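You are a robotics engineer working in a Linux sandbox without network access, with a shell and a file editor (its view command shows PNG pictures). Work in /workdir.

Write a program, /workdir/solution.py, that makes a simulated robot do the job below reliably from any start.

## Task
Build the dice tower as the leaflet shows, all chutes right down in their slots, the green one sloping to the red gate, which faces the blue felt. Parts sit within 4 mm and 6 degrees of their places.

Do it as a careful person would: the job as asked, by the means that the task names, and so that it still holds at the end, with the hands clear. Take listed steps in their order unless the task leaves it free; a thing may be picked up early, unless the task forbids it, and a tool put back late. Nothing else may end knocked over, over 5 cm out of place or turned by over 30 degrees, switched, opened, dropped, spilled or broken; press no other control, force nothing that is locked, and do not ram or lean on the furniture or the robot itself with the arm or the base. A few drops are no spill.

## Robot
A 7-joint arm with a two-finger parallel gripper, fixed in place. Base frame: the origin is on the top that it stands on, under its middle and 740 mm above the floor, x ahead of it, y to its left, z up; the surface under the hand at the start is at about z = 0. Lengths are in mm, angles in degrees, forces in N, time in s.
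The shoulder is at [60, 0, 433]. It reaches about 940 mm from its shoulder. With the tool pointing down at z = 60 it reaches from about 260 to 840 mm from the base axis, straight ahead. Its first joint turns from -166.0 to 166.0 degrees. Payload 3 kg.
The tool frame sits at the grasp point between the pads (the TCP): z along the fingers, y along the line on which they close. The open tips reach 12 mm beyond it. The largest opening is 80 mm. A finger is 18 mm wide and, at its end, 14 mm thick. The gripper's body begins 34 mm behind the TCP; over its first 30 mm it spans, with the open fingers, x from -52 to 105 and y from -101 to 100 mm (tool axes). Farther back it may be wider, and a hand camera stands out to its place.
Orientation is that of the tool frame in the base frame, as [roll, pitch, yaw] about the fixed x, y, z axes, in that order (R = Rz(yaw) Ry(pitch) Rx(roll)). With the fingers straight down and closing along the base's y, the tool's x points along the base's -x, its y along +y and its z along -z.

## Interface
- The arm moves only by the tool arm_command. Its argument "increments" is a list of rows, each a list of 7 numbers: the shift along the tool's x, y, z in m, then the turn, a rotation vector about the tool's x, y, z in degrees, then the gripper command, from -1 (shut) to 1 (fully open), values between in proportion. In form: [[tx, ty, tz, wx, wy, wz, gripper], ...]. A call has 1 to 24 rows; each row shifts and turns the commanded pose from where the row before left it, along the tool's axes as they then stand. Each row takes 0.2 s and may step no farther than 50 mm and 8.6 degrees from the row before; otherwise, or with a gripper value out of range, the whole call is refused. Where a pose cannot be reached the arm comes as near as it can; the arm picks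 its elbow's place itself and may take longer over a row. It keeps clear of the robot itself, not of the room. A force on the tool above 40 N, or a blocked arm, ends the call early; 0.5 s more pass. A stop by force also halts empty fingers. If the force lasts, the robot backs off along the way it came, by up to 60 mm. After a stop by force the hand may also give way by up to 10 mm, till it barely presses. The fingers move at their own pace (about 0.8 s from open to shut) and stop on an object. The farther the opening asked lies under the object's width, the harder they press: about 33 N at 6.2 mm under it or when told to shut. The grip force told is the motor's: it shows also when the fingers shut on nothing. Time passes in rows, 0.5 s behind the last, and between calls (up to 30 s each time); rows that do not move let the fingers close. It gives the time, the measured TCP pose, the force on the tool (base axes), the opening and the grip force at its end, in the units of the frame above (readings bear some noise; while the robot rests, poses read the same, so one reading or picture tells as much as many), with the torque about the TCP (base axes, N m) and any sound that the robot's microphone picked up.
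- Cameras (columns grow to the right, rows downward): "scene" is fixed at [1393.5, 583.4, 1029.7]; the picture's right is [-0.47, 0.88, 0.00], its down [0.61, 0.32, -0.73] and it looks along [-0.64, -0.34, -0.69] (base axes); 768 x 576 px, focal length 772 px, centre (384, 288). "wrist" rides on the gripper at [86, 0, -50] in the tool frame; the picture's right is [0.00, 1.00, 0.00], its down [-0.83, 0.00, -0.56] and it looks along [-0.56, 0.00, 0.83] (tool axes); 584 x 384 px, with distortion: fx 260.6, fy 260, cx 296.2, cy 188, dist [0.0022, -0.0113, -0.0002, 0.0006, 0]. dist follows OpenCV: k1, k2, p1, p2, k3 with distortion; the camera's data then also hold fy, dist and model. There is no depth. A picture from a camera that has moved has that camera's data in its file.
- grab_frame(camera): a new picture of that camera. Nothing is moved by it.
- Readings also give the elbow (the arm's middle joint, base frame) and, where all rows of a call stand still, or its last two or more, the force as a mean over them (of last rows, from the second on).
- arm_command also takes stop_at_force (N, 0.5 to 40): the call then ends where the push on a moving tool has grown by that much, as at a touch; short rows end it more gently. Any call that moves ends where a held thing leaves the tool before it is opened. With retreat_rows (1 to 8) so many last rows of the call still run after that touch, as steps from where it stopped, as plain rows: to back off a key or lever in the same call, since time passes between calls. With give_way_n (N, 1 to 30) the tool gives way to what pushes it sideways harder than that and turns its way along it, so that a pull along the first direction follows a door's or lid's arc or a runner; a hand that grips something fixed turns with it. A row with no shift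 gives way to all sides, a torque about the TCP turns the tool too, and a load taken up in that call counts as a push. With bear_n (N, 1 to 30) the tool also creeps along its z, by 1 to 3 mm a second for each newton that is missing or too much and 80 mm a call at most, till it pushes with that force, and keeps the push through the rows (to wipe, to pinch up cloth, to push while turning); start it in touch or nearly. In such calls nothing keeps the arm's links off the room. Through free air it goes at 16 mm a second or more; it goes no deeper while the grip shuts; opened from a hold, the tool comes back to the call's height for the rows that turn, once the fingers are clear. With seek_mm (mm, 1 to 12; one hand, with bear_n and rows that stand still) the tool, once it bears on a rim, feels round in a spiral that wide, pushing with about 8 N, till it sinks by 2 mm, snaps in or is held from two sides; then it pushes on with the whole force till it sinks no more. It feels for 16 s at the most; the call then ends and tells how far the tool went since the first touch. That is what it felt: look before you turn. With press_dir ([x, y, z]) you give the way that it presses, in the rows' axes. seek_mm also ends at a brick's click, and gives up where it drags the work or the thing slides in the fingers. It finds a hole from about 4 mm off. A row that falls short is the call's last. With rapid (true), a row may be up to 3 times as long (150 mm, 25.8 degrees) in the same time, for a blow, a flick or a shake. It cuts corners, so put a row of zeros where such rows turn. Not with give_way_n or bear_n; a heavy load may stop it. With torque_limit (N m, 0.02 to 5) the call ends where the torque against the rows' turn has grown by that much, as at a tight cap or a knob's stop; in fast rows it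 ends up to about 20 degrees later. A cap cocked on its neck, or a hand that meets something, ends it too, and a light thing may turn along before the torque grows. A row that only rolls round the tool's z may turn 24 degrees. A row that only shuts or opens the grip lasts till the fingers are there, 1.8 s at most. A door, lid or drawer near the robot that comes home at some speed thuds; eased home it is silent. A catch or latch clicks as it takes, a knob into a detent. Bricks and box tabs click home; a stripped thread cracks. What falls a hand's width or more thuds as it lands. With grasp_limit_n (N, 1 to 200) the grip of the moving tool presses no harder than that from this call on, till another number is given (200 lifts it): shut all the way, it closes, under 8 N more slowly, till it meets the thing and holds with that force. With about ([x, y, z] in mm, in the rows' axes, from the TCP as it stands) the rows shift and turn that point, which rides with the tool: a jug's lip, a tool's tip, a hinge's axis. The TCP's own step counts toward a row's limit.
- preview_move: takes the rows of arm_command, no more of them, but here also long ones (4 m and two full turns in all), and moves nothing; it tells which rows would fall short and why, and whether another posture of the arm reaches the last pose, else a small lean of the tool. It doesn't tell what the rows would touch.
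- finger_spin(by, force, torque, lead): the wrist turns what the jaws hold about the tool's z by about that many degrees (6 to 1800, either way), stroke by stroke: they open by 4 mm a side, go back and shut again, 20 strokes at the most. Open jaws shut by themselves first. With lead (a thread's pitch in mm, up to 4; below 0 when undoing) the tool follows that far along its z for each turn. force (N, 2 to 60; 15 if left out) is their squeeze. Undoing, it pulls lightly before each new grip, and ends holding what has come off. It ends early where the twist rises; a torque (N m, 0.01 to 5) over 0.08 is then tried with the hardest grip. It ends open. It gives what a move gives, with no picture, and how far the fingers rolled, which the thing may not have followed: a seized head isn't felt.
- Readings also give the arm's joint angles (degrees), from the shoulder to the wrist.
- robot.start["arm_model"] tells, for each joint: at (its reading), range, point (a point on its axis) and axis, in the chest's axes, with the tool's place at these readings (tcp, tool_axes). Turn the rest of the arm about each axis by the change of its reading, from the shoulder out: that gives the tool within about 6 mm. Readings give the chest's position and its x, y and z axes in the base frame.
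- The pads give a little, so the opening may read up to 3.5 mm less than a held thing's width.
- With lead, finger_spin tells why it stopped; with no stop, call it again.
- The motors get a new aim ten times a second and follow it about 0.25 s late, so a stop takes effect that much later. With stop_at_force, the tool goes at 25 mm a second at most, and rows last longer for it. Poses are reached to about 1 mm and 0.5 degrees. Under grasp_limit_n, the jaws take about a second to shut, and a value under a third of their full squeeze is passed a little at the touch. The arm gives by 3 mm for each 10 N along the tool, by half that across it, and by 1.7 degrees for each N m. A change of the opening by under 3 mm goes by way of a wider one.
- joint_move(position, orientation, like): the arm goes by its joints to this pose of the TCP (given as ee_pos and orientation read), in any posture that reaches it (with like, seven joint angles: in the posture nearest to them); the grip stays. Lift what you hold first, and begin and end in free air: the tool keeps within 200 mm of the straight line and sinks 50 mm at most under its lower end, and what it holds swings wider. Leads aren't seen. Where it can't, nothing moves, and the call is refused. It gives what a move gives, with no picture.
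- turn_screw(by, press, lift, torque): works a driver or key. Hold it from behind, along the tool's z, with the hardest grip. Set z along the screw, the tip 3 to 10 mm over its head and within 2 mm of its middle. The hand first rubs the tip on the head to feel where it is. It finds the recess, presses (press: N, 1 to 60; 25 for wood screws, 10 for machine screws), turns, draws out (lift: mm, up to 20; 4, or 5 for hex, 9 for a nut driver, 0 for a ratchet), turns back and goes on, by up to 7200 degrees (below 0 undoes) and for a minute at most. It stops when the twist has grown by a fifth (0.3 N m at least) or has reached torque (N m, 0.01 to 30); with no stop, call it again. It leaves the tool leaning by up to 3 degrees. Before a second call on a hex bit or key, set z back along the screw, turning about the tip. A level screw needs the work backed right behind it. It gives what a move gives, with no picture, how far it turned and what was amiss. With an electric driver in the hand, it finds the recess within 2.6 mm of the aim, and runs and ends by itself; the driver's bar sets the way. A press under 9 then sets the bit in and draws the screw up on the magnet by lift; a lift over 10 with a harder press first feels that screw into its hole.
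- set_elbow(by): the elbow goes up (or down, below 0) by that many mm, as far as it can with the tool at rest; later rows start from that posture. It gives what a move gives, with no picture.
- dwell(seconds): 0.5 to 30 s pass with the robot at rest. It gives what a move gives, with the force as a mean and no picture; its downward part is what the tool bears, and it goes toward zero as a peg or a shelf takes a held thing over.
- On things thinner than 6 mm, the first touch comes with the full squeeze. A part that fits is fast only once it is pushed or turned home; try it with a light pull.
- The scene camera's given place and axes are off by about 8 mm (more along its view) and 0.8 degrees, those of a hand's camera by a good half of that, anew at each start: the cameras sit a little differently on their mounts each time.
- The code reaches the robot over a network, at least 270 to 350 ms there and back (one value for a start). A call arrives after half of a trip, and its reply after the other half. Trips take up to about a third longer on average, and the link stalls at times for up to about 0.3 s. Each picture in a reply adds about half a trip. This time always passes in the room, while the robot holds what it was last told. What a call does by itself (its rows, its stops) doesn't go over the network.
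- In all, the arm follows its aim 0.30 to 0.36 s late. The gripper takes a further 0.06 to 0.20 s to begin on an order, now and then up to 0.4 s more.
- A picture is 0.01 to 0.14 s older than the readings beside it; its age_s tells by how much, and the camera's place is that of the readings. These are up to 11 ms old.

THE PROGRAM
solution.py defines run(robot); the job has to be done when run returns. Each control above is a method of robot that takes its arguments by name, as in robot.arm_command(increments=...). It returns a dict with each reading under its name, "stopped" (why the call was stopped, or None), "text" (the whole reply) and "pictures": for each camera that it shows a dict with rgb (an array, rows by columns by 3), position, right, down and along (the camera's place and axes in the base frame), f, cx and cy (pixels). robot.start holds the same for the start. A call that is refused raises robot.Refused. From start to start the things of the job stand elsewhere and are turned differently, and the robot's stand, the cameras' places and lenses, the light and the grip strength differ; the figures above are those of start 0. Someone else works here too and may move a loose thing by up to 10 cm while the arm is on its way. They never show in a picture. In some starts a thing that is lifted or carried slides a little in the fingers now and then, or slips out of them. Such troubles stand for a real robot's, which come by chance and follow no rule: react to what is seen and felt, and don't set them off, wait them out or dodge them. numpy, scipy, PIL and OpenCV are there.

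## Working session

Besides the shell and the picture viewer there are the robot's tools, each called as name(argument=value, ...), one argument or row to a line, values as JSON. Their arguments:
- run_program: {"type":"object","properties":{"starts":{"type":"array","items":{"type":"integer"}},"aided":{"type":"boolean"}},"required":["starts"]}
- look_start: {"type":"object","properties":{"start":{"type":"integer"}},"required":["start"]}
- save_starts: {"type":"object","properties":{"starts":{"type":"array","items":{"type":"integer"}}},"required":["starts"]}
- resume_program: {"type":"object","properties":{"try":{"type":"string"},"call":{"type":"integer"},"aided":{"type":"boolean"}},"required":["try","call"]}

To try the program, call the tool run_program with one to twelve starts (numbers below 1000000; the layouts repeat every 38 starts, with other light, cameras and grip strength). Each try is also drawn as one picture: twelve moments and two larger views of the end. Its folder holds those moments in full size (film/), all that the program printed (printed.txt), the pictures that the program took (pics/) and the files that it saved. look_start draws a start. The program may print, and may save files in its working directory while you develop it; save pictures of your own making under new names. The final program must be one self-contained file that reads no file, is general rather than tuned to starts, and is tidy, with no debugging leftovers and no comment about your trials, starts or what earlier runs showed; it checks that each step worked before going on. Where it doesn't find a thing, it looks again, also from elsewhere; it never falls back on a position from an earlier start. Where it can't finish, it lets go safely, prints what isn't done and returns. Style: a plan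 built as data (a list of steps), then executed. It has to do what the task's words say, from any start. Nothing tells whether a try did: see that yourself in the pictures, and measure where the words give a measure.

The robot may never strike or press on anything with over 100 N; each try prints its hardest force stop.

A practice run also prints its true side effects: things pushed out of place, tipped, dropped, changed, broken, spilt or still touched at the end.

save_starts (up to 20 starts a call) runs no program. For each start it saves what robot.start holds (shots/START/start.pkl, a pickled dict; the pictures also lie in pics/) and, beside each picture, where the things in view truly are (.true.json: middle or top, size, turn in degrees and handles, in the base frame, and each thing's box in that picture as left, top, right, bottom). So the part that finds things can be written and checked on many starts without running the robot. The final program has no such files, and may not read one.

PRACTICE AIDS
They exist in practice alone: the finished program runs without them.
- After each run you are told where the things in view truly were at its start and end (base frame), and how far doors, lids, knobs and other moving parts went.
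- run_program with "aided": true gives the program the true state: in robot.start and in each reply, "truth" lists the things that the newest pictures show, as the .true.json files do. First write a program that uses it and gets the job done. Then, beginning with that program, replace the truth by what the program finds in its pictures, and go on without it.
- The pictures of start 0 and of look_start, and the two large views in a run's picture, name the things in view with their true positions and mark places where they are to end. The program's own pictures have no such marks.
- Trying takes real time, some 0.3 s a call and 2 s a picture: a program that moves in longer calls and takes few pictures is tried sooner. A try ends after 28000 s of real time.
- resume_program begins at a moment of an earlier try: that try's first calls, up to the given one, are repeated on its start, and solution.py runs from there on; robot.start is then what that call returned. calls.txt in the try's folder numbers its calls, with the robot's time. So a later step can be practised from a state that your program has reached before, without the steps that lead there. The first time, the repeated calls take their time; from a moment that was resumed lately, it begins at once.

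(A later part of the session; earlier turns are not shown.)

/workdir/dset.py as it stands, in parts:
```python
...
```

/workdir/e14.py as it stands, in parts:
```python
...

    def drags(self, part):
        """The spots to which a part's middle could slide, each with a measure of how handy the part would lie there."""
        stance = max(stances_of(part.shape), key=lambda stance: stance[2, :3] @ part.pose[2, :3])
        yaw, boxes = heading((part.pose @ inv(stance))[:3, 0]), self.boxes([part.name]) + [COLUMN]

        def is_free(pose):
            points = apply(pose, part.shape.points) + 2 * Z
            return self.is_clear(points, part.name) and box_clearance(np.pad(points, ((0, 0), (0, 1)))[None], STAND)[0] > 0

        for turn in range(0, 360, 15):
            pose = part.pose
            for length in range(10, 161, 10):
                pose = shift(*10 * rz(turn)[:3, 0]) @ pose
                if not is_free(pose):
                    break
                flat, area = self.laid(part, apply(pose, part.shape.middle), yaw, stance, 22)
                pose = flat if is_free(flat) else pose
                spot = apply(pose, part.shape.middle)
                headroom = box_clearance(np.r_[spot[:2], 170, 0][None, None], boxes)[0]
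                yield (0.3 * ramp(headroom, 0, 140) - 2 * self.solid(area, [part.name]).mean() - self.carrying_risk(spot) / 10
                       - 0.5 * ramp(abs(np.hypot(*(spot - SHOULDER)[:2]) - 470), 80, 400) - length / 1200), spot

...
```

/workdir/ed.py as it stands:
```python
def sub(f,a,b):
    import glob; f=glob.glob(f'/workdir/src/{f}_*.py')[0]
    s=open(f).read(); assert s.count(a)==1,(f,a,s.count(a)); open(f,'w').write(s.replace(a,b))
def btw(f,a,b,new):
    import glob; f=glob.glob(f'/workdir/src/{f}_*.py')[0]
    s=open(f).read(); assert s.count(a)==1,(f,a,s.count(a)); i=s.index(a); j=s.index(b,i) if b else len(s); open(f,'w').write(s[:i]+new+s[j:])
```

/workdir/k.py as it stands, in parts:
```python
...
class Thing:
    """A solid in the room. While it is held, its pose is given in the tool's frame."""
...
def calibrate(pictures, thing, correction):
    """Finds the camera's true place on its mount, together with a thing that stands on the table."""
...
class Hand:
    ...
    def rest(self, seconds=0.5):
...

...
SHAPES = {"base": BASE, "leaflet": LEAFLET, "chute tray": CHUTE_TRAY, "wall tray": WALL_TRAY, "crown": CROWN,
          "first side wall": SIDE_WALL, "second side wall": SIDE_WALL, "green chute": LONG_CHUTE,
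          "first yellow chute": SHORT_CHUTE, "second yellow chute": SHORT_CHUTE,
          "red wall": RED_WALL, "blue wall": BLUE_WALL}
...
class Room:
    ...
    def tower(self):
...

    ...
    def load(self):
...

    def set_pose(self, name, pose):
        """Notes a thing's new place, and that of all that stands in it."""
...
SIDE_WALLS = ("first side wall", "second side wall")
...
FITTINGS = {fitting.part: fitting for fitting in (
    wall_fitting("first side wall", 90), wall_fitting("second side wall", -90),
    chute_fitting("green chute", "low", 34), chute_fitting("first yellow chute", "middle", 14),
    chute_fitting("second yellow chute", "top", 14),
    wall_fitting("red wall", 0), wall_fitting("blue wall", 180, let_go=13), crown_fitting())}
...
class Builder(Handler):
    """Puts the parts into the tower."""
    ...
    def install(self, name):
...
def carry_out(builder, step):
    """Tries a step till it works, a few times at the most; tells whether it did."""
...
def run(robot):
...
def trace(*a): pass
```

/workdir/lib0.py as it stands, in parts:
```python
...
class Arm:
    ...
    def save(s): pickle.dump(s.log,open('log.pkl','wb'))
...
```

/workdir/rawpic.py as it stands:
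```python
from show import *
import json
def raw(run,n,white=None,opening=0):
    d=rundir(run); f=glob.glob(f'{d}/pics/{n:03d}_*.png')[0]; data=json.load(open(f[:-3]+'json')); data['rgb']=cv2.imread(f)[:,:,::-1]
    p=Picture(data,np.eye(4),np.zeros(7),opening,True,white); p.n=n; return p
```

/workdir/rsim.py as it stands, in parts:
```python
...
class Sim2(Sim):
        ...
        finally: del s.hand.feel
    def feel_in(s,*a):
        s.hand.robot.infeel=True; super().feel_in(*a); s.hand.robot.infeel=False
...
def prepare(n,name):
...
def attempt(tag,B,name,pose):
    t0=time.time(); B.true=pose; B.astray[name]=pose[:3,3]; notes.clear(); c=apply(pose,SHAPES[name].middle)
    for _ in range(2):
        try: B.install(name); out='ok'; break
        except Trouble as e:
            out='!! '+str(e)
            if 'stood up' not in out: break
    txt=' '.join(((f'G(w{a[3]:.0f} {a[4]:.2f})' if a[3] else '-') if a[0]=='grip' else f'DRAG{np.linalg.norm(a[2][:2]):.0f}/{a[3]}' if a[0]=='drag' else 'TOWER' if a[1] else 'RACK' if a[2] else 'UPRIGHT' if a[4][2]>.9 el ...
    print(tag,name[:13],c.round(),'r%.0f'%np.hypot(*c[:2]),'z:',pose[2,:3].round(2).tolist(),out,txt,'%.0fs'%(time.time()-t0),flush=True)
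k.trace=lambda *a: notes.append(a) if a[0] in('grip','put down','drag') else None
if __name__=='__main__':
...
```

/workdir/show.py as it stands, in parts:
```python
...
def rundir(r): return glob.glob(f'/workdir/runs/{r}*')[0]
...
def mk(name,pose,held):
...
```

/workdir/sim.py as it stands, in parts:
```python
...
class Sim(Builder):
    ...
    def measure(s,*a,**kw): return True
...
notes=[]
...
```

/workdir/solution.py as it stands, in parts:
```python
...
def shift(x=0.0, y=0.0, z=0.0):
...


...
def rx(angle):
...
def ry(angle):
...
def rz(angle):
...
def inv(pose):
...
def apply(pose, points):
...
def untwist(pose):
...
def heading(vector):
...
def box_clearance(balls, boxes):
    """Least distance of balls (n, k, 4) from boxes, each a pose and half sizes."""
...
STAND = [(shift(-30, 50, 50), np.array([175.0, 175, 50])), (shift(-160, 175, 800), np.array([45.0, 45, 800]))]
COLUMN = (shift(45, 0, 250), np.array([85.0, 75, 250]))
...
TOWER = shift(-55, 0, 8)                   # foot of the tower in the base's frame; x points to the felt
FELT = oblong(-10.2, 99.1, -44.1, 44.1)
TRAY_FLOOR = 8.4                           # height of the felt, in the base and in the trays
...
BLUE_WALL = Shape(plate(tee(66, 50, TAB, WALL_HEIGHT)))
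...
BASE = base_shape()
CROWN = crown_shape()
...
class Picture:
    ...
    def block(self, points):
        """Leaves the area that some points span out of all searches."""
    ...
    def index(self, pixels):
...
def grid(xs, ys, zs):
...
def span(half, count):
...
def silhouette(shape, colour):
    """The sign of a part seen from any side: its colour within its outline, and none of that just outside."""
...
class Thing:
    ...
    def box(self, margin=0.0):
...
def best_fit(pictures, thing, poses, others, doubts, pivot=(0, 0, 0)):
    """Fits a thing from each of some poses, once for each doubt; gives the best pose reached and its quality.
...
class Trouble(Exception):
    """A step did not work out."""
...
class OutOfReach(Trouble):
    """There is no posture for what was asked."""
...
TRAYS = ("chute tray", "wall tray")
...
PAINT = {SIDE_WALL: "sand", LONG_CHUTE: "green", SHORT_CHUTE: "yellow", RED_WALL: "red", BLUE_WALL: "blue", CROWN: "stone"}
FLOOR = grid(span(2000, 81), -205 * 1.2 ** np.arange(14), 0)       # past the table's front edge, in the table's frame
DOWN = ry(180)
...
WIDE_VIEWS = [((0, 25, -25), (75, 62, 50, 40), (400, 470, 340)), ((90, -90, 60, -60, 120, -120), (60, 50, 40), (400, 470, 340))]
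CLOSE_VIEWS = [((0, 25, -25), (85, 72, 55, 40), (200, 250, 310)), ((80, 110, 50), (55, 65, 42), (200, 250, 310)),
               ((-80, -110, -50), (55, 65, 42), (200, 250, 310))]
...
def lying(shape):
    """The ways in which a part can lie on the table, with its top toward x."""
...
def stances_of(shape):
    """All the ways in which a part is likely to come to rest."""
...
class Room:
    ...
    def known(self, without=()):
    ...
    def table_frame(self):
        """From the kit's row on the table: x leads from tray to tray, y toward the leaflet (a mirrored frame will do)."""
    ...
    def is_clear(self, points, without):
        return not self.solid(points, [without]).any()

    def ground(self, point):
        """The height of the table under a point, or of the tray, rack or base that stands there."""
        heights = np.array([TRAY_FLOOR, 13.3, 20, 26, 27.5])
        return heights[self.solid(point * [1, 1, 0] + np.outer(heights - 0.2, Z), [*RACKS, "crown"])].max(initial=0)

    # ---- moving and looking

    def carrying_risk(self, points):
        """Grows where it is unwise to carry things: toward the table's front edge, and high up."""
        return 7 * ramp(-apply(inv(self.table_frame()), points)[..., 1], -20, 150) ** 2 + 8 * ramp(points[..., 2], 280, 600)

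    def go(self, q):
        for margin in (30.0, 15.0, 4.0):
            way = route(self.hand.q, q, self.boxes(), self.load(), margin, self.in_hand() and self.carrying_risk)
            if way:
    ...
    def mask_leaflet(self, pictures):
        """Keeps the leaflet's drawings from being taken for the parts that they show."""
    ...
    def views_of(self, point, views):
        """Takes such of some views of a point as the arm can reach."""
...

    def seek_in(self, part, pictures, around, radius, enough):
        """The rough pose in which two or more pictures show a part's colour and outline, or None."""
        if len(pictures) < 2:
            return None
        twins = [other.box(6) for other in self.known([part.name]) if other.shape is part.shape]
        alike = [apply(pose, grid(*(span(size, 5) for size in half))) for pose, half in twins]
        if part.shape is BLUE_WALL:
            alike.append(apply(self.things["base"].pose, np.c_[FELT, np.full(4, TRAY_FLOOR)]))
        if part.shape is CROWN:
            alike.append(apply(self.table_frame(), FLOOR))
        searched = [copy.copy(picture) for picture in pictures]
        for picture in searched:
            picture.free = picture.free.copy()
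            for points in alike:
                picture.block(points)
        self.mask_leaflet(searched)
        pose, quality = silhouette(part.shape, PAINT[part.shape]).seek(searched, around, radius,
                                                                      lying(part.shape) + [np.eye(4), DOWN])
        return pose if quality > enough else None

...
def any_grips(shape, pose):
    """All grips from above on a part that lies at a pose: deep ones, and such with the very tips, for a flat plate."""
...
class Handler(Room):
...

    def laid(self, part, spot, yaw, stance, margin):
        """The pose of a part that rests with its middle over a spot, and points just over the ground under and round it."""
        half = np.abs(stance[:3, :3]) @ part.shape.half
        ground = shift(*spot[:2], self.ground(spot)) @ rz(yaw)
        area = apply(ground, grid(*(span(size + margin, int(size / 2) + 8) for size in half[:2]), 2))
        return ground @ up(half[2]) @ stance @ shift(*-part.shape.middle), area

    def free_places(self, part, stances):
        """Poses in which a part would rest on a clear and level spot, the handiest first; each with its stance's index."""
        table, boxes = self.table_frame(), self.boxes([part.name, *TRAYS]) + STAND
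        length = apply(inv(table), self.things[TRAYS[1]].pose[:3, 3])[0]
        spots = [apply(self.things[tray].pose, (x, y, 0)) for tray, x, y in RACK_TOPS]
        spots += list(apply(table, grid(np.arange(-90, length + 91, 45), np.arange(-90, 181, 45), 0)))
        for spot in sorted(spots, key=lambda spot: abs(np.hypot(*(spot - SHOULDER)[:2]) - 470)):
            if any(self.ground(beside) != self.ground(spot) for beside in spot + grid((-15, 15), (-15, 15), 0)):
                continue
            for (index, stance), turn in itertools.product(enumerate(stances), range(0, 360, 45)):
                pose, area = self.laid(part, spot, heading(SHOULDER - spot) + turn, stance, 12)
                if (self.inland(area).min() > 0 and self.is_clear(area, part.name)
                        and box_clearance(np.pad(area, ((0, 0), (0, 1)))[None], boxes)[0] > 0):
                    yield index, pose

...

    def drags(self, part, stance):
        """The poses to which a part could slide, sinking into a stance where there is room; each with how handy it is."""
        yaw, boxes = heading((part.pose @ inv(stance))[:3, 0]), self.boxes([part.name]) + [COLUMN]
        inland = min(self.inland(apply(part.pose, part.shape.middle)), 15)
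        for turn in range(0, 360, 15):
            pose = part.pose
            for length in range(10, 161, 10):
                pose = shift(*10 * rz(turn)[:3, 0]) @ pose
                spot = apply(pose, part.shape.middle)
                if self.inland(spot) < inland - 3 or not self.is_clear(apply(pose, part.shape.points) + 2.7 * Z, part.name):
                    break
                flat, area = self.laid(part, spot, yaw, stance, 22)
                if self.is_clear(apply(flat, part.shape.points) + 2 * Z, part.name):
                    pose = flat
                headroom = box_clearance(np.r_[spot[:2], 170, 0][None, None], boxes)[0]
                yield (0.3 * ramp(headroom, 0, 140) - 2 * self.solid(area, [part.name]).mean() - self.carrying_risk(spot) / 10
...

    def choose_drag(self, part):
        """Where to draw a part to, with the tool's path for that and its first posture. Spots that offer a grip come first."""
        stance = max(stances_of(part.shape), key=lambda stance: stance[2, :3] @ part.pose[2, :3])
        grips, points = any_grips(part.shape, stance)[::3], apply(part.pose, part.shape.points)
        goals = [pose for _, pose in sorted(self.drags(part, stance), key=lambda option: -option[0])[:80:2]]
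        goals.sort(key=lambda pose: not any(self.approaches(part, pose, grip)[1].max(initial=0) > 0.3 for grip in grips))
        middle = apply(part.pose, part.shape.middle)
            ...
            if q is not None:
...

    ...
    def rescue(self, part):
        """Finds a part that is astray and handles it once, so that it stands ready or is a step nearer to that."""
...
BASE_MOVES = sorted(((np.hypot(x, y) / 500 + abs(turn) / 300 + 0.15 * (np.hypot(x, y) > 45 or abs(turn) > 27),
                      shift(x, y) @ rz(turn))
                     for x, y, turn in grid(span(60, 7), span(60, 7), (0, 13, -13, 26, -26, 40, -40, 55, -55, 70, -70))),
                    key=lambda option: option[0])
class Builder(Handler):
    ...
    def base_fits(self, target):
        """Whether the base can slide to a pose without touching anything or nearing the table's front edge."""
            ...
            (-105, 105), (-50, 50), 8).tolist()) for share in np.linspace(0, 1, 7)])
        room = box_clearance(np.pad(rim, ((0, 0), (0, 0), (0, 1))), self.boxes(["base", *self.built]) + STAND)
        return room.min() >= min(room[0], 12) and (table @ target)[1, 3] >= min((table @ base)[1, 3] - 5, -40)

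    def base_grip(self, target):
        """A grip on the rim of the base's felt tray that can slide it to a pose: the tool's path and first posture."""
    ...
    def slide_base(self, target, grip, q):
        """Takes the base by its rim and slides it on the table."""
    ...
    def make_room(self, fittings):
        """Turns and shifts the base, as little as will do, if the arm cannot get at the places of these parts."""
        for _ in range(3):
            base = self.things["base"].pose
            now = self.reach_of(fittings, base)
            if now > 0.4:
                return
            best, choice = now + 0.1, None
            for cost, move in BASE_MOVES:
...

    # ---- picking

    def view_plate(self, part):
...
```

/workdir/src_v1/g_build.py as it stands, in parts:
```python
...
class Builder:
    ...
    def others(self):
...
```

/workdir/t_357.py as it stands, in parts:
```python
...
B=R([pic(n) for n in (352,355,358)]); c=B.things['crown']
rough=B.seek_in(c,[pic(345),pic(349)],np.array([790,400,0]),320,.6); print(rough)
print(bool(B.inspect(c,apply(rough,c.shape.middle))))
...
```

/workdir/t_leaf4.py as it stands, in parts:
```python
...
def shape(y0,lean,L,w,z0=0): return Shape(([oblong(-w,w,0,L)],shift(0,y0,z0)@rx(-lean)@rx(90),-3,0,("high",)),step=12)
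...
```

```bash
cd /workdir && cat > /tmp/p.py <<'EOF'
from ed import sub,btw
import glob
s=open(glob.glob('/workdir/src/i_*')[0]).read()
i=s.index('    def laid(self'); j=s.index('    def free_places(')
laid=s[i:j]
sub('i',laid,'')
sub('g','''    # ---- moving and looking
''',laid+'''    def settled(self, part, pose, margin=0):
        """Like laid, for the stance that is nearest to a pose."""
        stance = max(stances_of(part.shape), key=lambda stance: stance[2, :3] @ pose[2, :3])
        return self.laid(part, apply(pose, part.shape.middle), heading((pose @ inv(stance))[:3, 0]), stance, margin)

    # ---- moving and looking
''')
btw('g','''    def seek_in(self''',None,'''    def twins(self, part):
        return [other for other in self.known([part.name]) if other.shape is part.shape]

    def seek_in(self, part, pictures, around, radius):
        """The rough pose in which two or more pictures best show a part's colour and outline, and how well they do."""
        if len(pictures) < 2:
            return None, 0.0
        twins = [other.box(6) for other in self.twins(part)]
        alike = [apply(pose, grid(*(span(size, 5) for size in half))) for pose, half in twins]
        if part.shape is BLUE_WALL:
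            alike.append(apply(self.things["base"].pose, np.c_[FELT, np.full(4, TRAY_FLOOR)]))
        if part.shape is CROWN:
            alike.append(apply(self.table_frame(), FLOOR))
        searched = [copy.copy(picture) for picture in pictures]
        for picture in searched:
            picture.free = picture.free.copy()
            for points in alike:
                picture.block(points)
        self.mask_leaflet(searched)
        pose, quality = silhouette(part.shape, PAINT[part.shape]).seek(searched, around, radius,
                                                                      lying(part.shape) + [np.eye(4), DOWN])
        trace("seek", part.name, quality, pose is not None and apply(pose, part.shape.middle))
        return pose, quality

    def inspect(self, part, guess):
        """Measures from close by how a part lies near a guessed pose; returns the pictures, or None if it is not there.

        Its edges are tried at the guess and where its colour shows, either way round, and also lying flat there.
        """
        middle = part.shape.middle
        pictures = self.views_of(apply(guess, middle), CLOSE_VIEWS)
        part.pose = None
        if len(pictures) < 2:
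            return None
        rough, colour = self.seek_in(part, pictures, apply(guess, middle), 90)
        poses = [guess] + [rough] * int(colour > 0.55)
        poses += [self.settled(part, pose)[0] for pose in poses]
        poses = [pose @ shift(*middle) @ turn @ shift(*-middle) for pose in poses for turn in (rx(0), rx(180), ry(180), rz(180))]
        poses = [pose for pose in poses if part.shape is CROWN or pose[2, 2] > -0.97]
        pose, quality = best_fit(pictures, part, poses, self.known(), ([4] * 6, [2] * 6, [1] * 6), middle)
        trace("inspect", quality, apply(pose, middle), pose[2, :3], colour)
        is_twin = any(np.linalg.norm(apply(twin.pose, middle) - apply(pose, middle)) < 4 for twin in self.twins(part))
        if is_twin or quality < (0.52 if part.shape is CROWN and colour > 0.72 else 0.6):
            return None
        part.pose = pose
        return pictures

    def seek(self, part, last_seen):
        """Finds a part wherever and however it lies: round the place where it was last seen, then all over the table."""
        pictures = None if part.pose is None else self.inspect(part, part.pose)
        for place in [last_seen] + [self.things[name].pose[:3, 3] for name in ("base", *TRAYS, "leaflet")]:
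            if not pictures:
                rough, colour = self.seek_in(part, self.views_of(place * [1, 1, 0], WIDE_VIEWS), place, 320)
                if colour > 0.6 and box_clearance(np.r_[apply(rough, part.shape.middle), 0][None, None], STAND)[0] > 0:
                    pictures = self.inspect(part, rough)
        if not pictures:
            raise Trouble(f"cannot find the {part.name}")
        for tray in TRAYS:
            self.measure(tray, pictures, (2.5, 2.5, 0, 0, 0, 0.8), 0.6)
        return pictures

''')
sub('i','''    def drags(self, part, stance):
        """The poses to which a part could slide, sinking into a stance where there is room; each with how handy it is."""
        yaw, boxes = heading((part.pose @ inv(stance))[:3, 0]), self.boxes([part.name]) + [COLUMN]
''','''    def drags(self, part):
        """The poses to which a part could slide, sinking flat where there is room; each with how handy it is."""
        boxes = self.boxes([part.name]) + [COLUMN]
''')
sub('i','''self.laid(part, spot, yaw, stance, 22)''','''self.settled(part, pose, 22)''')
sub('i','''        stance = max(stances_of(part.shape), key=lambda stance: stance[2, :3] @ part.pose[2, :3])
        grips, points = any_grips(part.shape, stance)[::3], apply(part.pose, part.shape.points)
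        goals = [pose for _, pose in sorted(self.drags(part, stance), key''','''        grips, points = any_grips(part.shape, self.settled(part, part.pose)[0])[::3], apply(part.pose, part.shape.points)
        goals = [pose for _, pose in sorted(self.drags(part), key''')
sub('j','''        room = box_clearance(np.pad(rim, ((0, 0), (0, 0), (0, 1))), self.boxes(["base", *self.built]) + STAND)
        return room.min() >= min(room[0], 12) and (table @ target)[1, 3] >= min((table @ base)[1, 3] - 5, -40)
''','''        rooms = [box_clearance(np.pad(rim, ((0, 0), (0, 0), (0, 1))), [box]) for box in self.boxes(["base", *self.built]) + STAND]
        return (all(room.min() >= min(room[0] - 1, 12) for room in rooms)
                and (table @ target)[1, 3] >= min((table @ base)[1, 3] - 5, -40))
''')
sub('j','''    # ---- picking
''','''    def draw_base_from(self, part):
        """Slides the base away from a part that lies so close to it that the hand finds no room."""
        base, spot = self.things["base"].pose, apply(part.pose, part.shape.middle)

        def distance(move):
            near = apply(inv(base @ move), spot)[:2]
            return min(np.linalg.norm(near - TOWER[:2, 3]), 180) + min((np.abs(near) - BASE.half[:2]).max(), 80)

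        if (np.abs(apply(inv(base), spot)) < BASE.half)[:2].all():
            return
        for _, move in sorted(BASE_MOVES, key=lambda option: 100 * option[0] - distance(option[1])):
            if distance(move) > distance(np.eye(4)) + 25 and self.base_fits(base @ move):
                grip = self.base_grip(base @ move)
                if grip:
                    trace("NOTE draw base", untwist(move))
                    self.slide_base(base @ move, *grip)
                    return

    def stand_up(self, part):
        """Handles a part that is astray till it stands ready; where that fails, makes more room for the next try."""
        try:
            for _ in range(3):
                if part.name in self.astray:
                    self.rescue(part)
            if part.name in self.astray:
                raise OutOfReach(f"the {part.name} cannot be stood up")
        except OutOfReach:
            if part.pose is not None and not part.held:
                self.draw_base_from(part)
            raise

    # ---- picking
''')
sub('j','''        for _ in range(3):
            if name in self.astray:
                self.rescue(part)
        if name in self.astray:
            raise Trouble(f"the {name} cannot be stood up")
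        if name not in''','''        self.stand_up(part)
        if name not in''')
EOF
PYTHONPATH=. python3 /tmp/p.py && python3 dev.py && cp final_v14.py solution.py && sed -i 's/^rough=B.seek_in(c,\[pic(345),pic(349)\],np.array(\[790,400,0\]),320,.6); print(rough)/rough=B.seek_in(c,[pic(345),pic(349)],np.array([790,400,0]),320)[0]; import time; t0=time.time()/; s/^print(bool(B.inspect.*/print(bool(B.inspect(c,rough)),time.time()-t0)/' t_357.py && python3 t_357.py; cat sim.py
```

```text
[0, 9, 12, 16, 20, 24, 28, 32] [np.float64(0.6988604330839332), np.float64(0.7503922243634469), np.float64(0.7801313516698032), np.float64(0.7452944624387866)] [ 1.06 -0.87 -4.75 -0.05  0.02  0.47]
seek crown 0.944946216085018 [794.35 407.72  28.62]
seek crown 0.6868414306360432 [795.38 406.68  30.46]
inspect 0.7422820014718452 [790.95 405.34  23.18] [ 0. -0.  1.] 0.6868414306360432
True 16.301931858062744
Fit(quality=np.float64(0.7263671726190433), count=791, moved=array([ 0.73, -0.8 , -0.14,  0.2 , -0.  , -0.48]), spread=array([0.09, 0.08, 0.08, 0.14, 0.14, 0.09])) [0.48]
"""offline: the whole plan with a fake robot and perfect vision; reports the motion"""
import k
from ease import *
class Fake:
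    class Refused(Exception): pass
    def __init__(s,n):
        s.start=pickle.load(open(f'shots/{n}/start.pkl','rb')); s.q=np.array(s.start['joint angles']); s.w=80; s.log=[]; s.B=None; s.n=n
        a=L[n]['a']; F=rz(a); lf=apply(inv(F),L[n]['leaflet'][:3,3]); ch=apply(inv(F),L[n]['chute tray'][:3,3])
        s.walls=[(F@shift(0,lf[1]+280+2000),np.full(3,2000.)),(F@shift(ch[0]-470-2000),np.full(3,2000.))]; s.wall=999; s.F=F; s.front=lf[1]-520; s.over=-999; s.jr=999; s.ys=[]
    def reply(s):
        p=tool_pose(s.q); s.chk(s.q[None])
        return {'ee_pos':p[:3,3],'orientation':Rotation.from_matrix(p[:3,:3]).as_euler('xyz',degrees=True),'joint angles':s.q,'grip_width':s.w,'stopped':None}
    def chk(s,q):
        links=chain(q); tool=links.tool
        for l,b in zip(links,BALLS): s.wall=min(s.wall,box_clearance(place_balls(l,b),s.walls).min())
        if any(t.held for t in s.B.things.values()): s.over=max(s.over,(s.front-apply(inv(s.F),tool[1])[:,1]).max())
        s.jr=min(s.jr,joint_room(q).min())
    def arm_command(s,increments,**kw):
        p=tool_pose(s.q)
        for r in increments:
            p=p@twist(np.r_[np.array(r[:3])*1000,r[3:6]]); s.q=track([s.q],p,20)[0][0]; s.w=max((r[6]+1)*40,s.thick); s.chk(s.q[None])
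        return s.reply()
    def joint_move(s,position,orientation,like):
        q=s.q+(np.array(like)-s.q)*np.linspace(0,1,30)[:,None]; s.chk(q); at=chain(q).tool[1]
        if s.B.in_hand(): s.ys+=list(zip(apply(inv(s.F),at)[1:,1]-s.front,np.linalg.norm(np.diff(at,axis=0),axis=1)))
        s.log.append((any(t.held for t in s.B.things.values()),np.linalg.norm(np.diff(at,axis=0),axis=1).sum(),at[:,2].max(),np.abs(q[-1]-q[0]).max(),q[-1])); s.q=np.array(like); return s.reply()
    def dwell(s,seconds): return s.reply()
class P: pass
class Sim(Builder):
    def picture(s,*a):
        p=P(); p.tool=s.hand.pose; p.white=0; return p
    def measure(s,*a,**kw): return True
    def locate(s,name): s.overview(apply(s.things[name].pose,s.things[name].shape.middle)); return []
    def spot_crown(s,*a): return True
    def check_hold(s,*a): pass
    def press_home(s,*a): s.leave()
    def check_crown(s,*a): s.leave()
    def feel_in(s,part,f,place,error): s.hand.move(place@up(f.let_go)@inv(part.pose))
k.fit=lambda *a,**kw: Fit(.9,1,0,0)
k.best_fit=lambda pics,thing,poses,*a,**kw: (poses[0],.9)
k.calibrate=lambda *a: [1]
notes=[]
k.trace=lambda *a: notes.append(a) if a[0] in('reach','slide base') else None
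for n in map(int,sys.argv[1:] if __name__=='__main__' else []):
    R_=Fake(n); B=setup(n,Sim,R_); R_.B=B; R_.thick=5; t0=time.time(); notes.clear()
    rng=np.random.default_rng(n)
    B.hand.hop(np.r_[heading(B.tower[:3,3]-SHOULDER),RAISED]); B.margin=25.; out=''
    for st in PLAN[1:]:
        R_.thick=11 if 'crown' in st.title else 5; R_.log.clear()
        try: st.action(B,*st.arguments)
        except Trouble as e: out+=f' !!{st.title}: {e}'; break
        c=[l for l in R_.log if l[0]]
        if c: out+=' |%d %4.0f z%3.0f j%3.0f'%(len(c),sum(l[1] for l in c),max(l[2] for l in c),sum(l[3] for l in c))
        elif R_.log: out+=' |(%d)'%len(R_.log)
    print('%2d'%n,'wall %3.0f over %4.0f jr %2.0f near %4.0f %4.0f'%(R_.wall,R_.over,R_.jr,sum(l for y,l in R_.ys if y<110),sum(l for y,l in R_.ys if y<160)),out,'%.0fs'%(time.time()-t0),[(a[1][[0,1,5]].round().tolist() if a[0]!='reach' else round(float(a[1]),2)) for a in notes],flush=True)
```

```bash
cd /workdir && cat > /tmp/p.py <<'EOF'
from ed import sub,btw
btw('k','''Step = namedtuple''','''def carry_out''','''# Stages are done in their order; within a stage, a step that does not work out may wait for the others.
Step = namedtuple("Step", "stage title action arguments")

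ATTEMPTS = 7
CHUTES = [FITTINGS[name] for name in ("green chute", "first yellow chute", "second yellow chute")]

PLAN = [
    Step(1, "find the kit", Builder.survey, ()),
    Step(2, "measure the camera's mount", Builder.calibrate_camera, ()),
    Step(3, "set the base to hand", Builder.make_room, (CHUTES,)),
    Step(4, "stand the first side wall", Builder.install, ("first side wall",)),
    Step(4, "stand the second side wall", Builder.install, ("second side wall",)),
    Step(5, "keep the base to hand", Builder.make_room, (CHUTES,)),
    Step(6, "slide in the green chute", Builder.install, ("green chute",)),
    Step(6, "slide in the middle chute", Builder.install, ("first yellow chute",)),
    Step(6, "slide in the top chute", Builder.install, ("second yellow chute",)),
    Step(7, "stand the red gate wall", Builder.install, ("red wall",)),
    Step(7, "stand the blue wall", Builder.install, ("blue wall",)),
    Step(8, "put on the crown", Builder.install, ("crown",)),
]
STAND_DOWN = Step(0, "stand down", Builder.stand_down, ())


''')
btw('k','''def run(robot):''',None,'''def run(robot):
    builder, left = Builder(robot), list(PLAN)
    while left:
        for step in [step for step in left if step.stage == left[0].stage]:
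            if carry_out(builder, step):
                left.remove(step)
                break
            carry_out(builder, STAND_DOWN)
        else:
            print("Not done: " + ", ".join(step.title for step in left) + ".")
            return
    print("The dice tower is built.")
''')
EOF
PYTHONPATH=. python3 /tmp/p.py && python3 dev.py && cp final_v14.py solution.py && cat > t_355.py <<'EOF'
from rawpic import *
import k
np.set_printoptions(precision=2,suppress=True,linewidth=200)
k.trace=print
r='047_start355'
ns=sorted(int(f.split('/')[-1][:3]) for f in glob.glob(rundir(r)+'/pics/*wrist.png'))
white=raw(r,ns[1],opening=80).white
P=[raw(r,n,white,80) for n in ns[2:6]]
corr=np.eye(4)
for p in P: p.correction=corr
base=mk('base',shift(439,334)@rz(63),False)
print(ns[:8],calibrate(P,base,corr),untwist(corr))
def pic(n):
    p=raw(r,n,white,0); p.correction=corr; return p
class R(Handler):
    def __init__(s,P):
        s.P=list(P); s.things={n:Thing(n,sh) for n,sh in SHAPES.items()}; s.racked=set(); s.built=[]
        s.things['base'].pose=shift(396,282)@rz(133); s.things['chute tray'].pose=shift(782,320)@rz(-173); s.things['leaflet'].pose=shift(453,23)@rz(173)
        s.things['wall tray'].pose=shift(147,341)@rz(175)
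        for n in SIDE_WALLS: s.things[n].pose=s.tower@FITTINGS[n].seats[0]
    def look(s,*a):
        if not s.P: raise OutOfReach()
        return s.P.pop(0)
B=R([pic(n) for n in (175,179,183)]); c=B.things['green chute']
rough=B.seek_in(c,[pic(168),pic(172)],np.array([430,160,0]),320)[0]
print(bool(B.inspect(c,rough))); np.save('/tmp/g355.npy',c.pose)
EOF
python3 t_355.py; cat > t_355b.py <<'EOF'
from rsim import *
np.set_printoptions(precision=2,suppress=True,linewidth=200)
B=prepare(355%38,'green chute'); B.set_pose('base',shift(396,282)@rz(133)); name='green chute'
B.true=np.load('/tmp/g355.npy'); B.astray[name]=B.true[:3,3]
k.trace=print
for _ in range(5):
    t0=time.time()
    try: B.install(name); print('ok'); break
    except Trouble as e:
        print(repr(e),time.time()-t0); p=B.things[name]
        if p.pose[2,2]<.9: p.pose=B.settled(p,p.pose)[0]
EOF
python3 t_355b.py
```

```text
[0, 8, 12, 16, 20, 24, 28, 32] [np.float64(0.6531566671812241), np.float64(0.6842395496875782), np.float64(0.7092768237258581), np.float64(0.6166299435871093)] [ 0.99  0.69 -4.23 -0.34  0.16  0.21]
seek green chute 0.9973549367652994 [432.75 161.18  21.41]
seek green chute 0.9908155601995958 [432.62 160.31  22.52]
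inspect 0.6865953591409286 [432.36 159.93  21.39] [-0.   -0.81 -0.59] 0.9908155601995958
True
NOTE draw base [ 40. -60.   0.   0.   0.  26.]
closed on rim 0.0
OutOfReach('there is no grip on the green chute as it lies') 11.024739503860474
NOTE draw base [ 40. -60.   0.   0.   0.  26.]
closed on rim 0.0
OutOfReach('there is no grip on the green chute as it lies') 5.9513678550720215
NOTE draw base [ 40. -60.   0.   0.   0.  26.]
closed on rim 0.0
OutOfReach('there is no grip on the green chute as it lies') 5.761728286743164
NOTE draw base [ 40. -60.   0.   0.   0.  26.]
closed on rim 0.0
OutOfReach('there is no grip on the green chute as it lies') 5.816954851150513
NOTE draw base [ 40. -60.   0.   0.   0.  26.]
closed on rim 0.0
OutOfReach('there is no grip on the green chute as it lies') 5.798288106918335
```

```bash
cd /workdir && python3 - <<'EOF'
s=open('rsim.py').read()
s=s.replace("    def feel_in(s,*a):","    def slide_base(s,*a):\n        s.hand.robot.thick=5.5; super().slide_base(*a)\n    def feel_in(s,*a):")
s=s.replace("""    for _ in range(2):
        try: B.install(name); out='ok'; break
        except Trouble as e:
            out='!! '+str(e)
            if 'stood up' not in out: break
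""","""    for _ in range(5):
        n0=len(notes)
        try: B.install(name); out='ok'; break
        except Trouble as e:
            out='!! '+str(e)
            if 'stood up' not in out and 'ready' not in out and not any(a[0]=='NOTE draw base' for a in notes[n0:]):
                st=[s for s in PLAN if s.arguments==(name,)][0]; rest=[s.arguments[0] for s in PLAN if s.stage==st.stage and s is not st and s.arguments[0] not in B.built]
                if not rest: break
                n0=len(notes)
                try: B.install(rest[0]); del notes[n0:]; notes.append(('other',))
                except Trouble as e: out+=' / '+str(e); break
""")
s=s.replace("txt=' '.join(((f'G","txt=' '.join(('OTHER' if a[0]=='other' else 'BASE' if a[0]=='NOTE draw base' else (f'G").replace("'put down','drag')","'put down','drag','NOTE draw base')")
open('rsim.py','w').write(s)
EOF
python3 t_355b.py; nproc; (seq 0 79 | OMP_NUM_THREADS=1 timeout 540 xargs -P $(nproc) -n 2 python3 rsim.py flat) > /tmp/rs.txt 2>&1; sort -n /tmp/rs.txt | cut -c1-200
```

```text
NOTE draw base [ 40. -60.   0.   0.   0.  26.]
closed on rim 5.5
OutOfReach('there is no grip on the green chute as it lies') 11.160657167434692
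drag [432.36 159.93   2.35] [ 0. 40.  0.] 0 0 0.17408795747185715
drag [432.36 159.93   2.35] [ 0. 40.  0.] 20 0 0.12580221580829587
drag [432.36 159.93   2.35] [ 0. 40.  0.] 0 0.6 0.8124095963934913
grip green chute None None -inf None
grip green chute None None -inf None
grip green chute [ -0.   -10.07  40.64  63.73 -63.73  72.67] 74.0 0.402630346534379 [ 14.59  35.34  13.59 144.54  29.22  -1.11  75.  ]
closed 74.0
in hand [ 0.    0.14 -0.04  0.   -0.   -0.01]
put down False 0.0 [539.64 267.95   9.35] [-0. -1.  0.]
grip green chute [ -0.   -12.    48.16  40.97 -40.97  83.07] 74.0 0.22281161147896686 [  4.75  48.5    9.08 110.07  46.65  42.42  35.  ]
closed 74.0
in hand [-0.01  0.1  -0.   -0.    0.   -0.01]
put down False 11.6 [737.  238.    8.4] [0. 0. 1.]
grip green chute [ 0.  0. 55.  0. -0.  0.] 5 0.524708537229161 [26.03 56.47 -8.31 81.01 10.13 43.24  7.  ]
closed 5
in hand [-0.09  0.02 -0.01  0.   -0.   -0.  ]
wall first side wall [ 0.  30.8 -0. ] [ 0.  30.8 51.3]
wall second side wall [  0.  -30.8  -0. ] [  0.  -30.8  51.3]
wall first side wall [ 0.  30.8 -0. ] [ 0.  30.8 51.3]
wall second side wall [  0.  -30.8  -0. ] [  0.  -30.8  51.3]
ok
2
Still running in the background as job /tmp/bash_jobs.1000/c477855e11b8 (pid 6667).
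```

```bash
cd /workdir && sleep 20; sort -n /tmp/rs.txt | cut -c1-200; pkill -f rsim.py; DROP=2 python3 dev.py
```

```text
0 L0 first side wa [432. 128.   2.] r450 z: [-0.0, -1.0, 0.0] ok G(w56 0.23) RACK G(w5 0.23) 4s
1 L1 second side w [531. 232.  30.] r579 z: [-0.0, 1.0, 0.0] ok - G(w56 0.28) RACK G(w5 0.44) 6s
2 L2 green chute [392.  17.  22.] r392 z: [-0.0, 1.0, 0.0] ok - G(w74 0.29) UPRIGHT G(w5 0.42) 10s
3 L3 first yellow  [ 197. -431.   16.] r474 z: [-0.0, 1.0, 0.0] ok - G(w74 0.30) UPRIGHT G(w5 0.51) 7s
4 L4 second yellow [459.  74.   2.] r465 z: [-0.0, -1.0, 0.0] ok - - G(w42 0.48) LYING G(w74 0.27) RACK G(w5 0.36) 17s
5 L5 red wall [483. 168.  30.] r511 z: [-0.0, 1.0, 0.0] ok - - G(w66 0.31) LYING G(w66 0.25) RACK G(w5 0.55) 23s
6 L6 blue wall [149. 450.  28.] r474 z: [-0.0, 1.0, 0.0] ok G(w66 0.33) RACK G(w5 0.58) 8s
7 L7 crown [ 314. -196.   41.] r370 z: [-0.0, 0.0, -1.0] ok - - G(w11 0.37) LYING - G(w11 0.35) UPRIGHT G(w11 0.59) 32s
8 L8 first side wa [477. 407.  30.] r627 z: [-0.0, 1.0, 0.0] ok - G(w56 0.27) RACK G(w5 0.60) 6s
9 L9 second side w [461. 255.   2.] r527 z: [-0.0, -1.0, 0.0] ok G(w56 0.29) RACK G(w5 0.10) 4s
10 L10 green chute [427.  37.   2.] r429 z: [-0.0, -1.0, 0.0] ok - G(w74 0.17) UPRIGHT G(w5 0.46) 7s
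11 L11 first yellow  [ 314. -280.    2.] r420 z: [-0.0, 1.0, 0.0] ok - G(w74 -0.40) LYING G(w74 -0.17) RACK G(w5 0.45) 21s
12 L12 second yellow [620. 444.   2.] r762 z: [-0.0, 1.0, 0.0] ok - - G(w74 0.44) LYING G(w74 0.25) RACK G(w5 0.48) 17s
13 L13 red wall [486. 222.   2.] r534 z: [-0.0, 1.0, 0.0] ok G(w66 0.14) RACK G(w5 0.55) 5s
14 L14 blue wall [210. 380.  28.] r434 z: [-0.0, 1.0, 0.0] ok G(w66 0.31) RACK G(w5 0.48) 6s
15 L15 crown [675. 194.  39.] r703 z: [-1.0, 0.0, 0.0] ok - - G(w30 0.43) LYING - G(w11 0.29) UPRIGHT G(w11 0.50) 29s
16 L16 first side wa [399. 200.  30.] r446 z: [-0.0, 1.0, 0.0] ok G(w56 0.33) RACK G(w5 0.09) 6s
17 L17 second side w [ 310. -143.   28.] r341 z: [-0.0, 1.0, 0.0] ok G(w56 0.25) RACK G(w5 0.07) 6s
18 L18 green chute [314. 104.  22.] r331 z: [-0.0, -1.0, 0.0] ok - - G(w69 0.49) LYING G(w74 -0.59) RACK G(w5 0.32) 33s
19 L19 first yellow  [568.  22.   2.] r568 z: [-0.0, 1.0, 0.0] ok G(w74 0.18) RACK G(w5 0.48) 5s
20 L20 second yellow [ 324. -360.    2.] r484 z: [-0.0, 1.0, 0.0] ok - - G(w42 0.48) LYING G(w74 0.34) RACK G(w5 0.49) 15s
21 L21 red wall [261. 384.   2.] r464 z: [-0.0, -1.0, 0.0] ok G(w66 0.31) RACK G(w5 0.55) 4s
22 L22 blue wall [492. 285.   2.] r569 z: [-0.0, -1.0, 0.0] ok G(w66 0.34) RACK G(w5 0.44) 10s
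23 L23 crown [219. 360.  65.] r421 z: [1.0, 0.0, 0.0] ok - G(w11 0.34) UPRIGHT G(w11 0.57) 14s
24 L24 first side wa [600. 115.  30.] r611 z: [-0.0, 1.0, 0.0] ok G(w56 0.40) RACK G(w5 0.38) 5s
25 L25 second side w [575. 302.  30.] r650 z: [-0.0, 1.0, 0.0] ok - G(w56 0.22) LYING - G(w56 0.21) RACK G(w5 0.42) 39s
26 L26 green chute [210. 186.   2.] r280 z: [-0.0, -1.0, 0.0] !! there is no grip on the green chute as it lies OTHER OTHER 39s
27 L27 first yellow  [640. 464.   2.] r790 z: [-0.0, 1.0, 0.0] ok DRAG40/38 DRAG10/20 DRAG10/38 DRAG10/20 DRAG10/38 - - G(w74 0.18) LYING - G(w74 0.26) UPRIGHT G(w5 0.50) 29s
28 L28 second yellow [360. 420.   2.] r553 z: [-0.0, 1.0, 0.0] ok - - G(w74 0.46) LYING G(w74 0.31) RACK G(w5 0.44) 17s
29 L29 red wall [755. 218.  28.] r785 z: [-0.0, -1.0, 0.0] ok DRAG30/0 DRAG30/20 - G(w66 0.00) TOWER 9s
30 L30 blue wall [199. 320.  28.] r377 z: [-0.0, 1.0, 0.0] ok G(w66 0.20) RACK G(w5 0.46) 4s
31 L31 crown [150. 278.  65.] r316 z: [-0.0, 1.0, 0.0] ok - - G(w11 0.43) LYING - G(w11 0.26) UPRIGHT G(w11 0.59) 28s
32 L32 first side wa [504. 190.  30.] r538 z: [-0.0, -1.0, 0.0] ok G(w56 0.33) RACK G(w5 0.31) 5s
33 L33 second side w [482. 258.  30.] r547 z: [-0.0, -1.0, 0.0] ok G(w56 0.30) RACK G(w5 -0.02) 7s
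34 L34 green chute [584. 274.   2.] r645 z: [-0.0, 1.0, 0.0] ok - G(w74 0.25) UPRIGHT G(w5 0.52) 6s
35 L35 first yellow  [360. 311.   2.] r476 z: [-0.0, 1.0, 0.0] ok - - G(w74 0.40) LYING G(w74 0.09) RACK G(w5 0.43) 17s
36 L36 second yellow [400. -68.  22.] r406 z: [-0.0, -1.0, 0.0] ok - - G(w42 0.42) LYING G(w74 0.15) RACK G(w5 0.43) 26s
37 L37 red wall [663. 221.   2.] r699 z: [-0.0, 1.0, 0.0] ok G(w66 0.15) RACK G(w5 0.51) 3s
38 L0 blue wall [714. 262.  28.] r761 z: [-0.0, 1.0, 0.0] ok - - G(w66 0.42) LYING G(w66 0.19) RACK G(w5 0.52) 19s
39 L1 crown [156. 304.  47.] r342 z: [-1.0, 0.0, 0.0] ok - G(w11 0.36) UPRIGHT G(w11 0.54) 16s
40 L2 first side wa [467. -35.  22.] r469 z: [-0.0, 1.0, 0.0] ok G(w56 0.29) RACK G(w5 0.40) 4s
41 L3 second side w [ 286. -449.   30.] r532 z: [-0.0, -1.0, 0.0] ok G(w56 0.35) RACK G(w5 0.37) 7s
42 L4 green chute [369. 193.   2.] r416 z: [-0.0, 1.0, 0.0] ok - - G(w74 0.18) LYING G(w74 -0.23) RACK G(w5 0.39) 36s
43 L5 first yellow  [321. -90.  22.] r333 z: [-0.0, -1.0, 0.0] ok G(w74 0.12) RACK G(w5 0.39) 7s
44 L6 second yellow [692. 466.  22.] r834 z: [-0.0, -1.0, 0.0] ok - - G(w42 0.41) LYING G(w74 0.19) RACK G(w5 0.31) 20s
45 L7 red wall [ 373. -405.    2.] r551 z: [-0.0, 1.0, 0.0] ok - - G(w66 0.12) LYING G(w66 0.34) RACK G(w5 0.52) 13s
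46 L8 blue wall [367. 383.   2.] r531 z: [-0.0, -1.0, 0.0] ok G(w66 0.29) RACK G(w5 0.48) 4s
47 L9 crown [698. 347.  41.] r779 z: [0.0, 0.0, 1.0] ok G(w11 0.56) G(w11 0.56) 1s
48 L10 first side wa [494. -32.   2.] r495 z: [-0.0, -1.0, 0.0] ok G(w56 0.25) RACK G(w5 0.30) 4s
49 L11 second side w [ 102. -422.   28.] r434 z: [-0.0, 1.0, 0.0] ok G(w56 0.28) RACK G(w5 0.55) 6s
50 L12 green chute [780. 262.  22.] r823 z: [-0.0, 1.0, 0.0] ok - - G(w74 0.51) LYING - G(w74 0.26) UPRIGHT G(w5 0.44) 28s
51 L13 first yellow  [584. 286.   2.] r651 z: [-0.0, -1.0, 0.0] ok - - G(w74 0.48) LYING G(w74 0.30) RACK G(w5 0.52) 20s
52 L14 second yellow [582. 348.   2.] r678 z: [-0.0, 1.0, 0.0] ok G(w74 0.16) RACK G(w5 0.51) 4s
53 L15 red wall [690. 310.  28.] r756 z: [-0.0, 1.0, 0.0] ok DRAG10/52 DRAG90/38 DRAG80/38 DRAG10/52 DRAG100/38 DRAG80/38 - G(w66 0.12) TOWER 21s
54 L16 blue wall [686. 444.  28.] r817 z: [-0.0, -1.0, 0.0] ok G(w66 0.33) RACK G(w5 0.46) 4s
55 L17 crown [402. 105.  39.] r415 z: [1.0, 0.0, 0.0] ok - G(w11 0.35) UPRIGHT G(w11 0.54) 10s
56 L18 first side wa [595. 226.  30.] r637 z: [-0.0, -1.0, 0.0] ok G(w56 0.36) RACK G(w5 0.14) 5s
57 L19 second side w [567. -12.   2.] r567 z: [-0.0, -1.0, 0.0] ok G(w56 0.30) RACK G(w5 0.07) 7s
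58 L20 green chute [ 308. -376.    2.] r486 z: [-0.0, -1.0, 0.0] ok - - G(w69 0.45) LYING - G(w74 0.28) UPRIGHT G(w5 0.50) 22s
59 L21 first yellow  [550. 482.  16.] r732 z: [-0.0, 1.0, 0.0] ok G(w74 0.44) RACK G(w5 0.55) 8s
60 L22 second yellow [604. 117.  11.] r616 z: [-0.0, -1.0, 0.0] ok - - G(w42 0.41) LYING G(w74 0.17) RACK G(w5 0.37) 17s
61 L23 red wall [260. 319.  28.] r412 z: [-0.0, 1.0, 0.0] ok - - G(w66 0.08) LYING G(w66 0.32) RACK G(w5 0.51) 28s
62 L24 blue wall [681. 183.   2.] r705 z: [-0.0, -1.0, 0.0] ok G(w66 -0.20) RACK G(w5 0.54) 5s
63 L25 crown [451. 358.  39.] r576 z: [1.0, 0.0, 0.0] ok - - G(w30 0.45) LYING - G(w11 0.36) UPRIGHT G(w11 0.54) 25s
64 L26 first side wa [489. 189.  30.] r525 z: [-0.0, -1.0, 0.0] ok G(w56 0.36) RACK G(w5 0.25) 6s
65 L27 second side w [847. 343.  28.] r914 z: [-0.0, 1.0, 0.0] ok DRAG20/20 - - G(w56 0.26) RACK G(w5 0.52) 9s
66 L28 green chute [192. 282.  22.] r341 z: [-0.0, -1.0, 0.0] ok G(w74 0.21) RACK G(w5 0.36) 6s
67 L29 first yellow  [399.  -8.   2.] r399 z: [-0.0, 1.0, 0.0] ok - - G(w74 0.41) LYING G(w74 -0.21) RACK G(w5 0.40) 23s
68 L30 second yellow [718. 296.  22.] r776 z: [-0.0, -1.0, 0.0] ok - - G(w42 0.46) LYING G(w74 0.19) RACK G(w5 0.48) 24s
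69 L31 red wall [304. 319.   2.] r440 z: [-0.0, 1.0, 0.0] ok G(w66 0.32) RACK G(w5 0.40) 8s
70 L32 blue wall [586. 323.  16.] r669 z: [-0.0, -1.0, 0.0] ok G(w66 0.40) RACK G(w5 0.55) 6s
71 L33 crown [540. 304.  39.] r620 z: [-0.0, -1.0, 0.0] ok - - G(w30 0.46) LYING - G(w11 0.39) UPRIGHT G(w11 0.56) 23s
72 L34 first side wa [616. 252.   2.] r665 z: [-0.0, 1.0, 0.0] ok - - G(w56 0.11) RACK G(w5 0.54) 3s
73 L35 second side w [363.  96.  28.] r376 z: [-0.0, -1.0, 0.0] ok G(w56 0.25) RACK G(w5 0.14) 8s
74 L36 green chute [333.  -4.  22.] r333 z: [-0.0, -1.0, 0.0] ok - - G(w69 0.41) LYING G(w74 -0.43) RACK G(w5 0.28) 22s
76 L0 second yellow [388. -72.  22.] r394 z: [-0.0, -1.0, 0.0] ok G(w74 0.33) RACK G(w5 0.44) 8s
77 L1 red wall [341. 322.  30.] r469 z: [-0.0, -1.0, 0.0] ok G(w66 0.25) RACK G(w5 0.53) 14s
```

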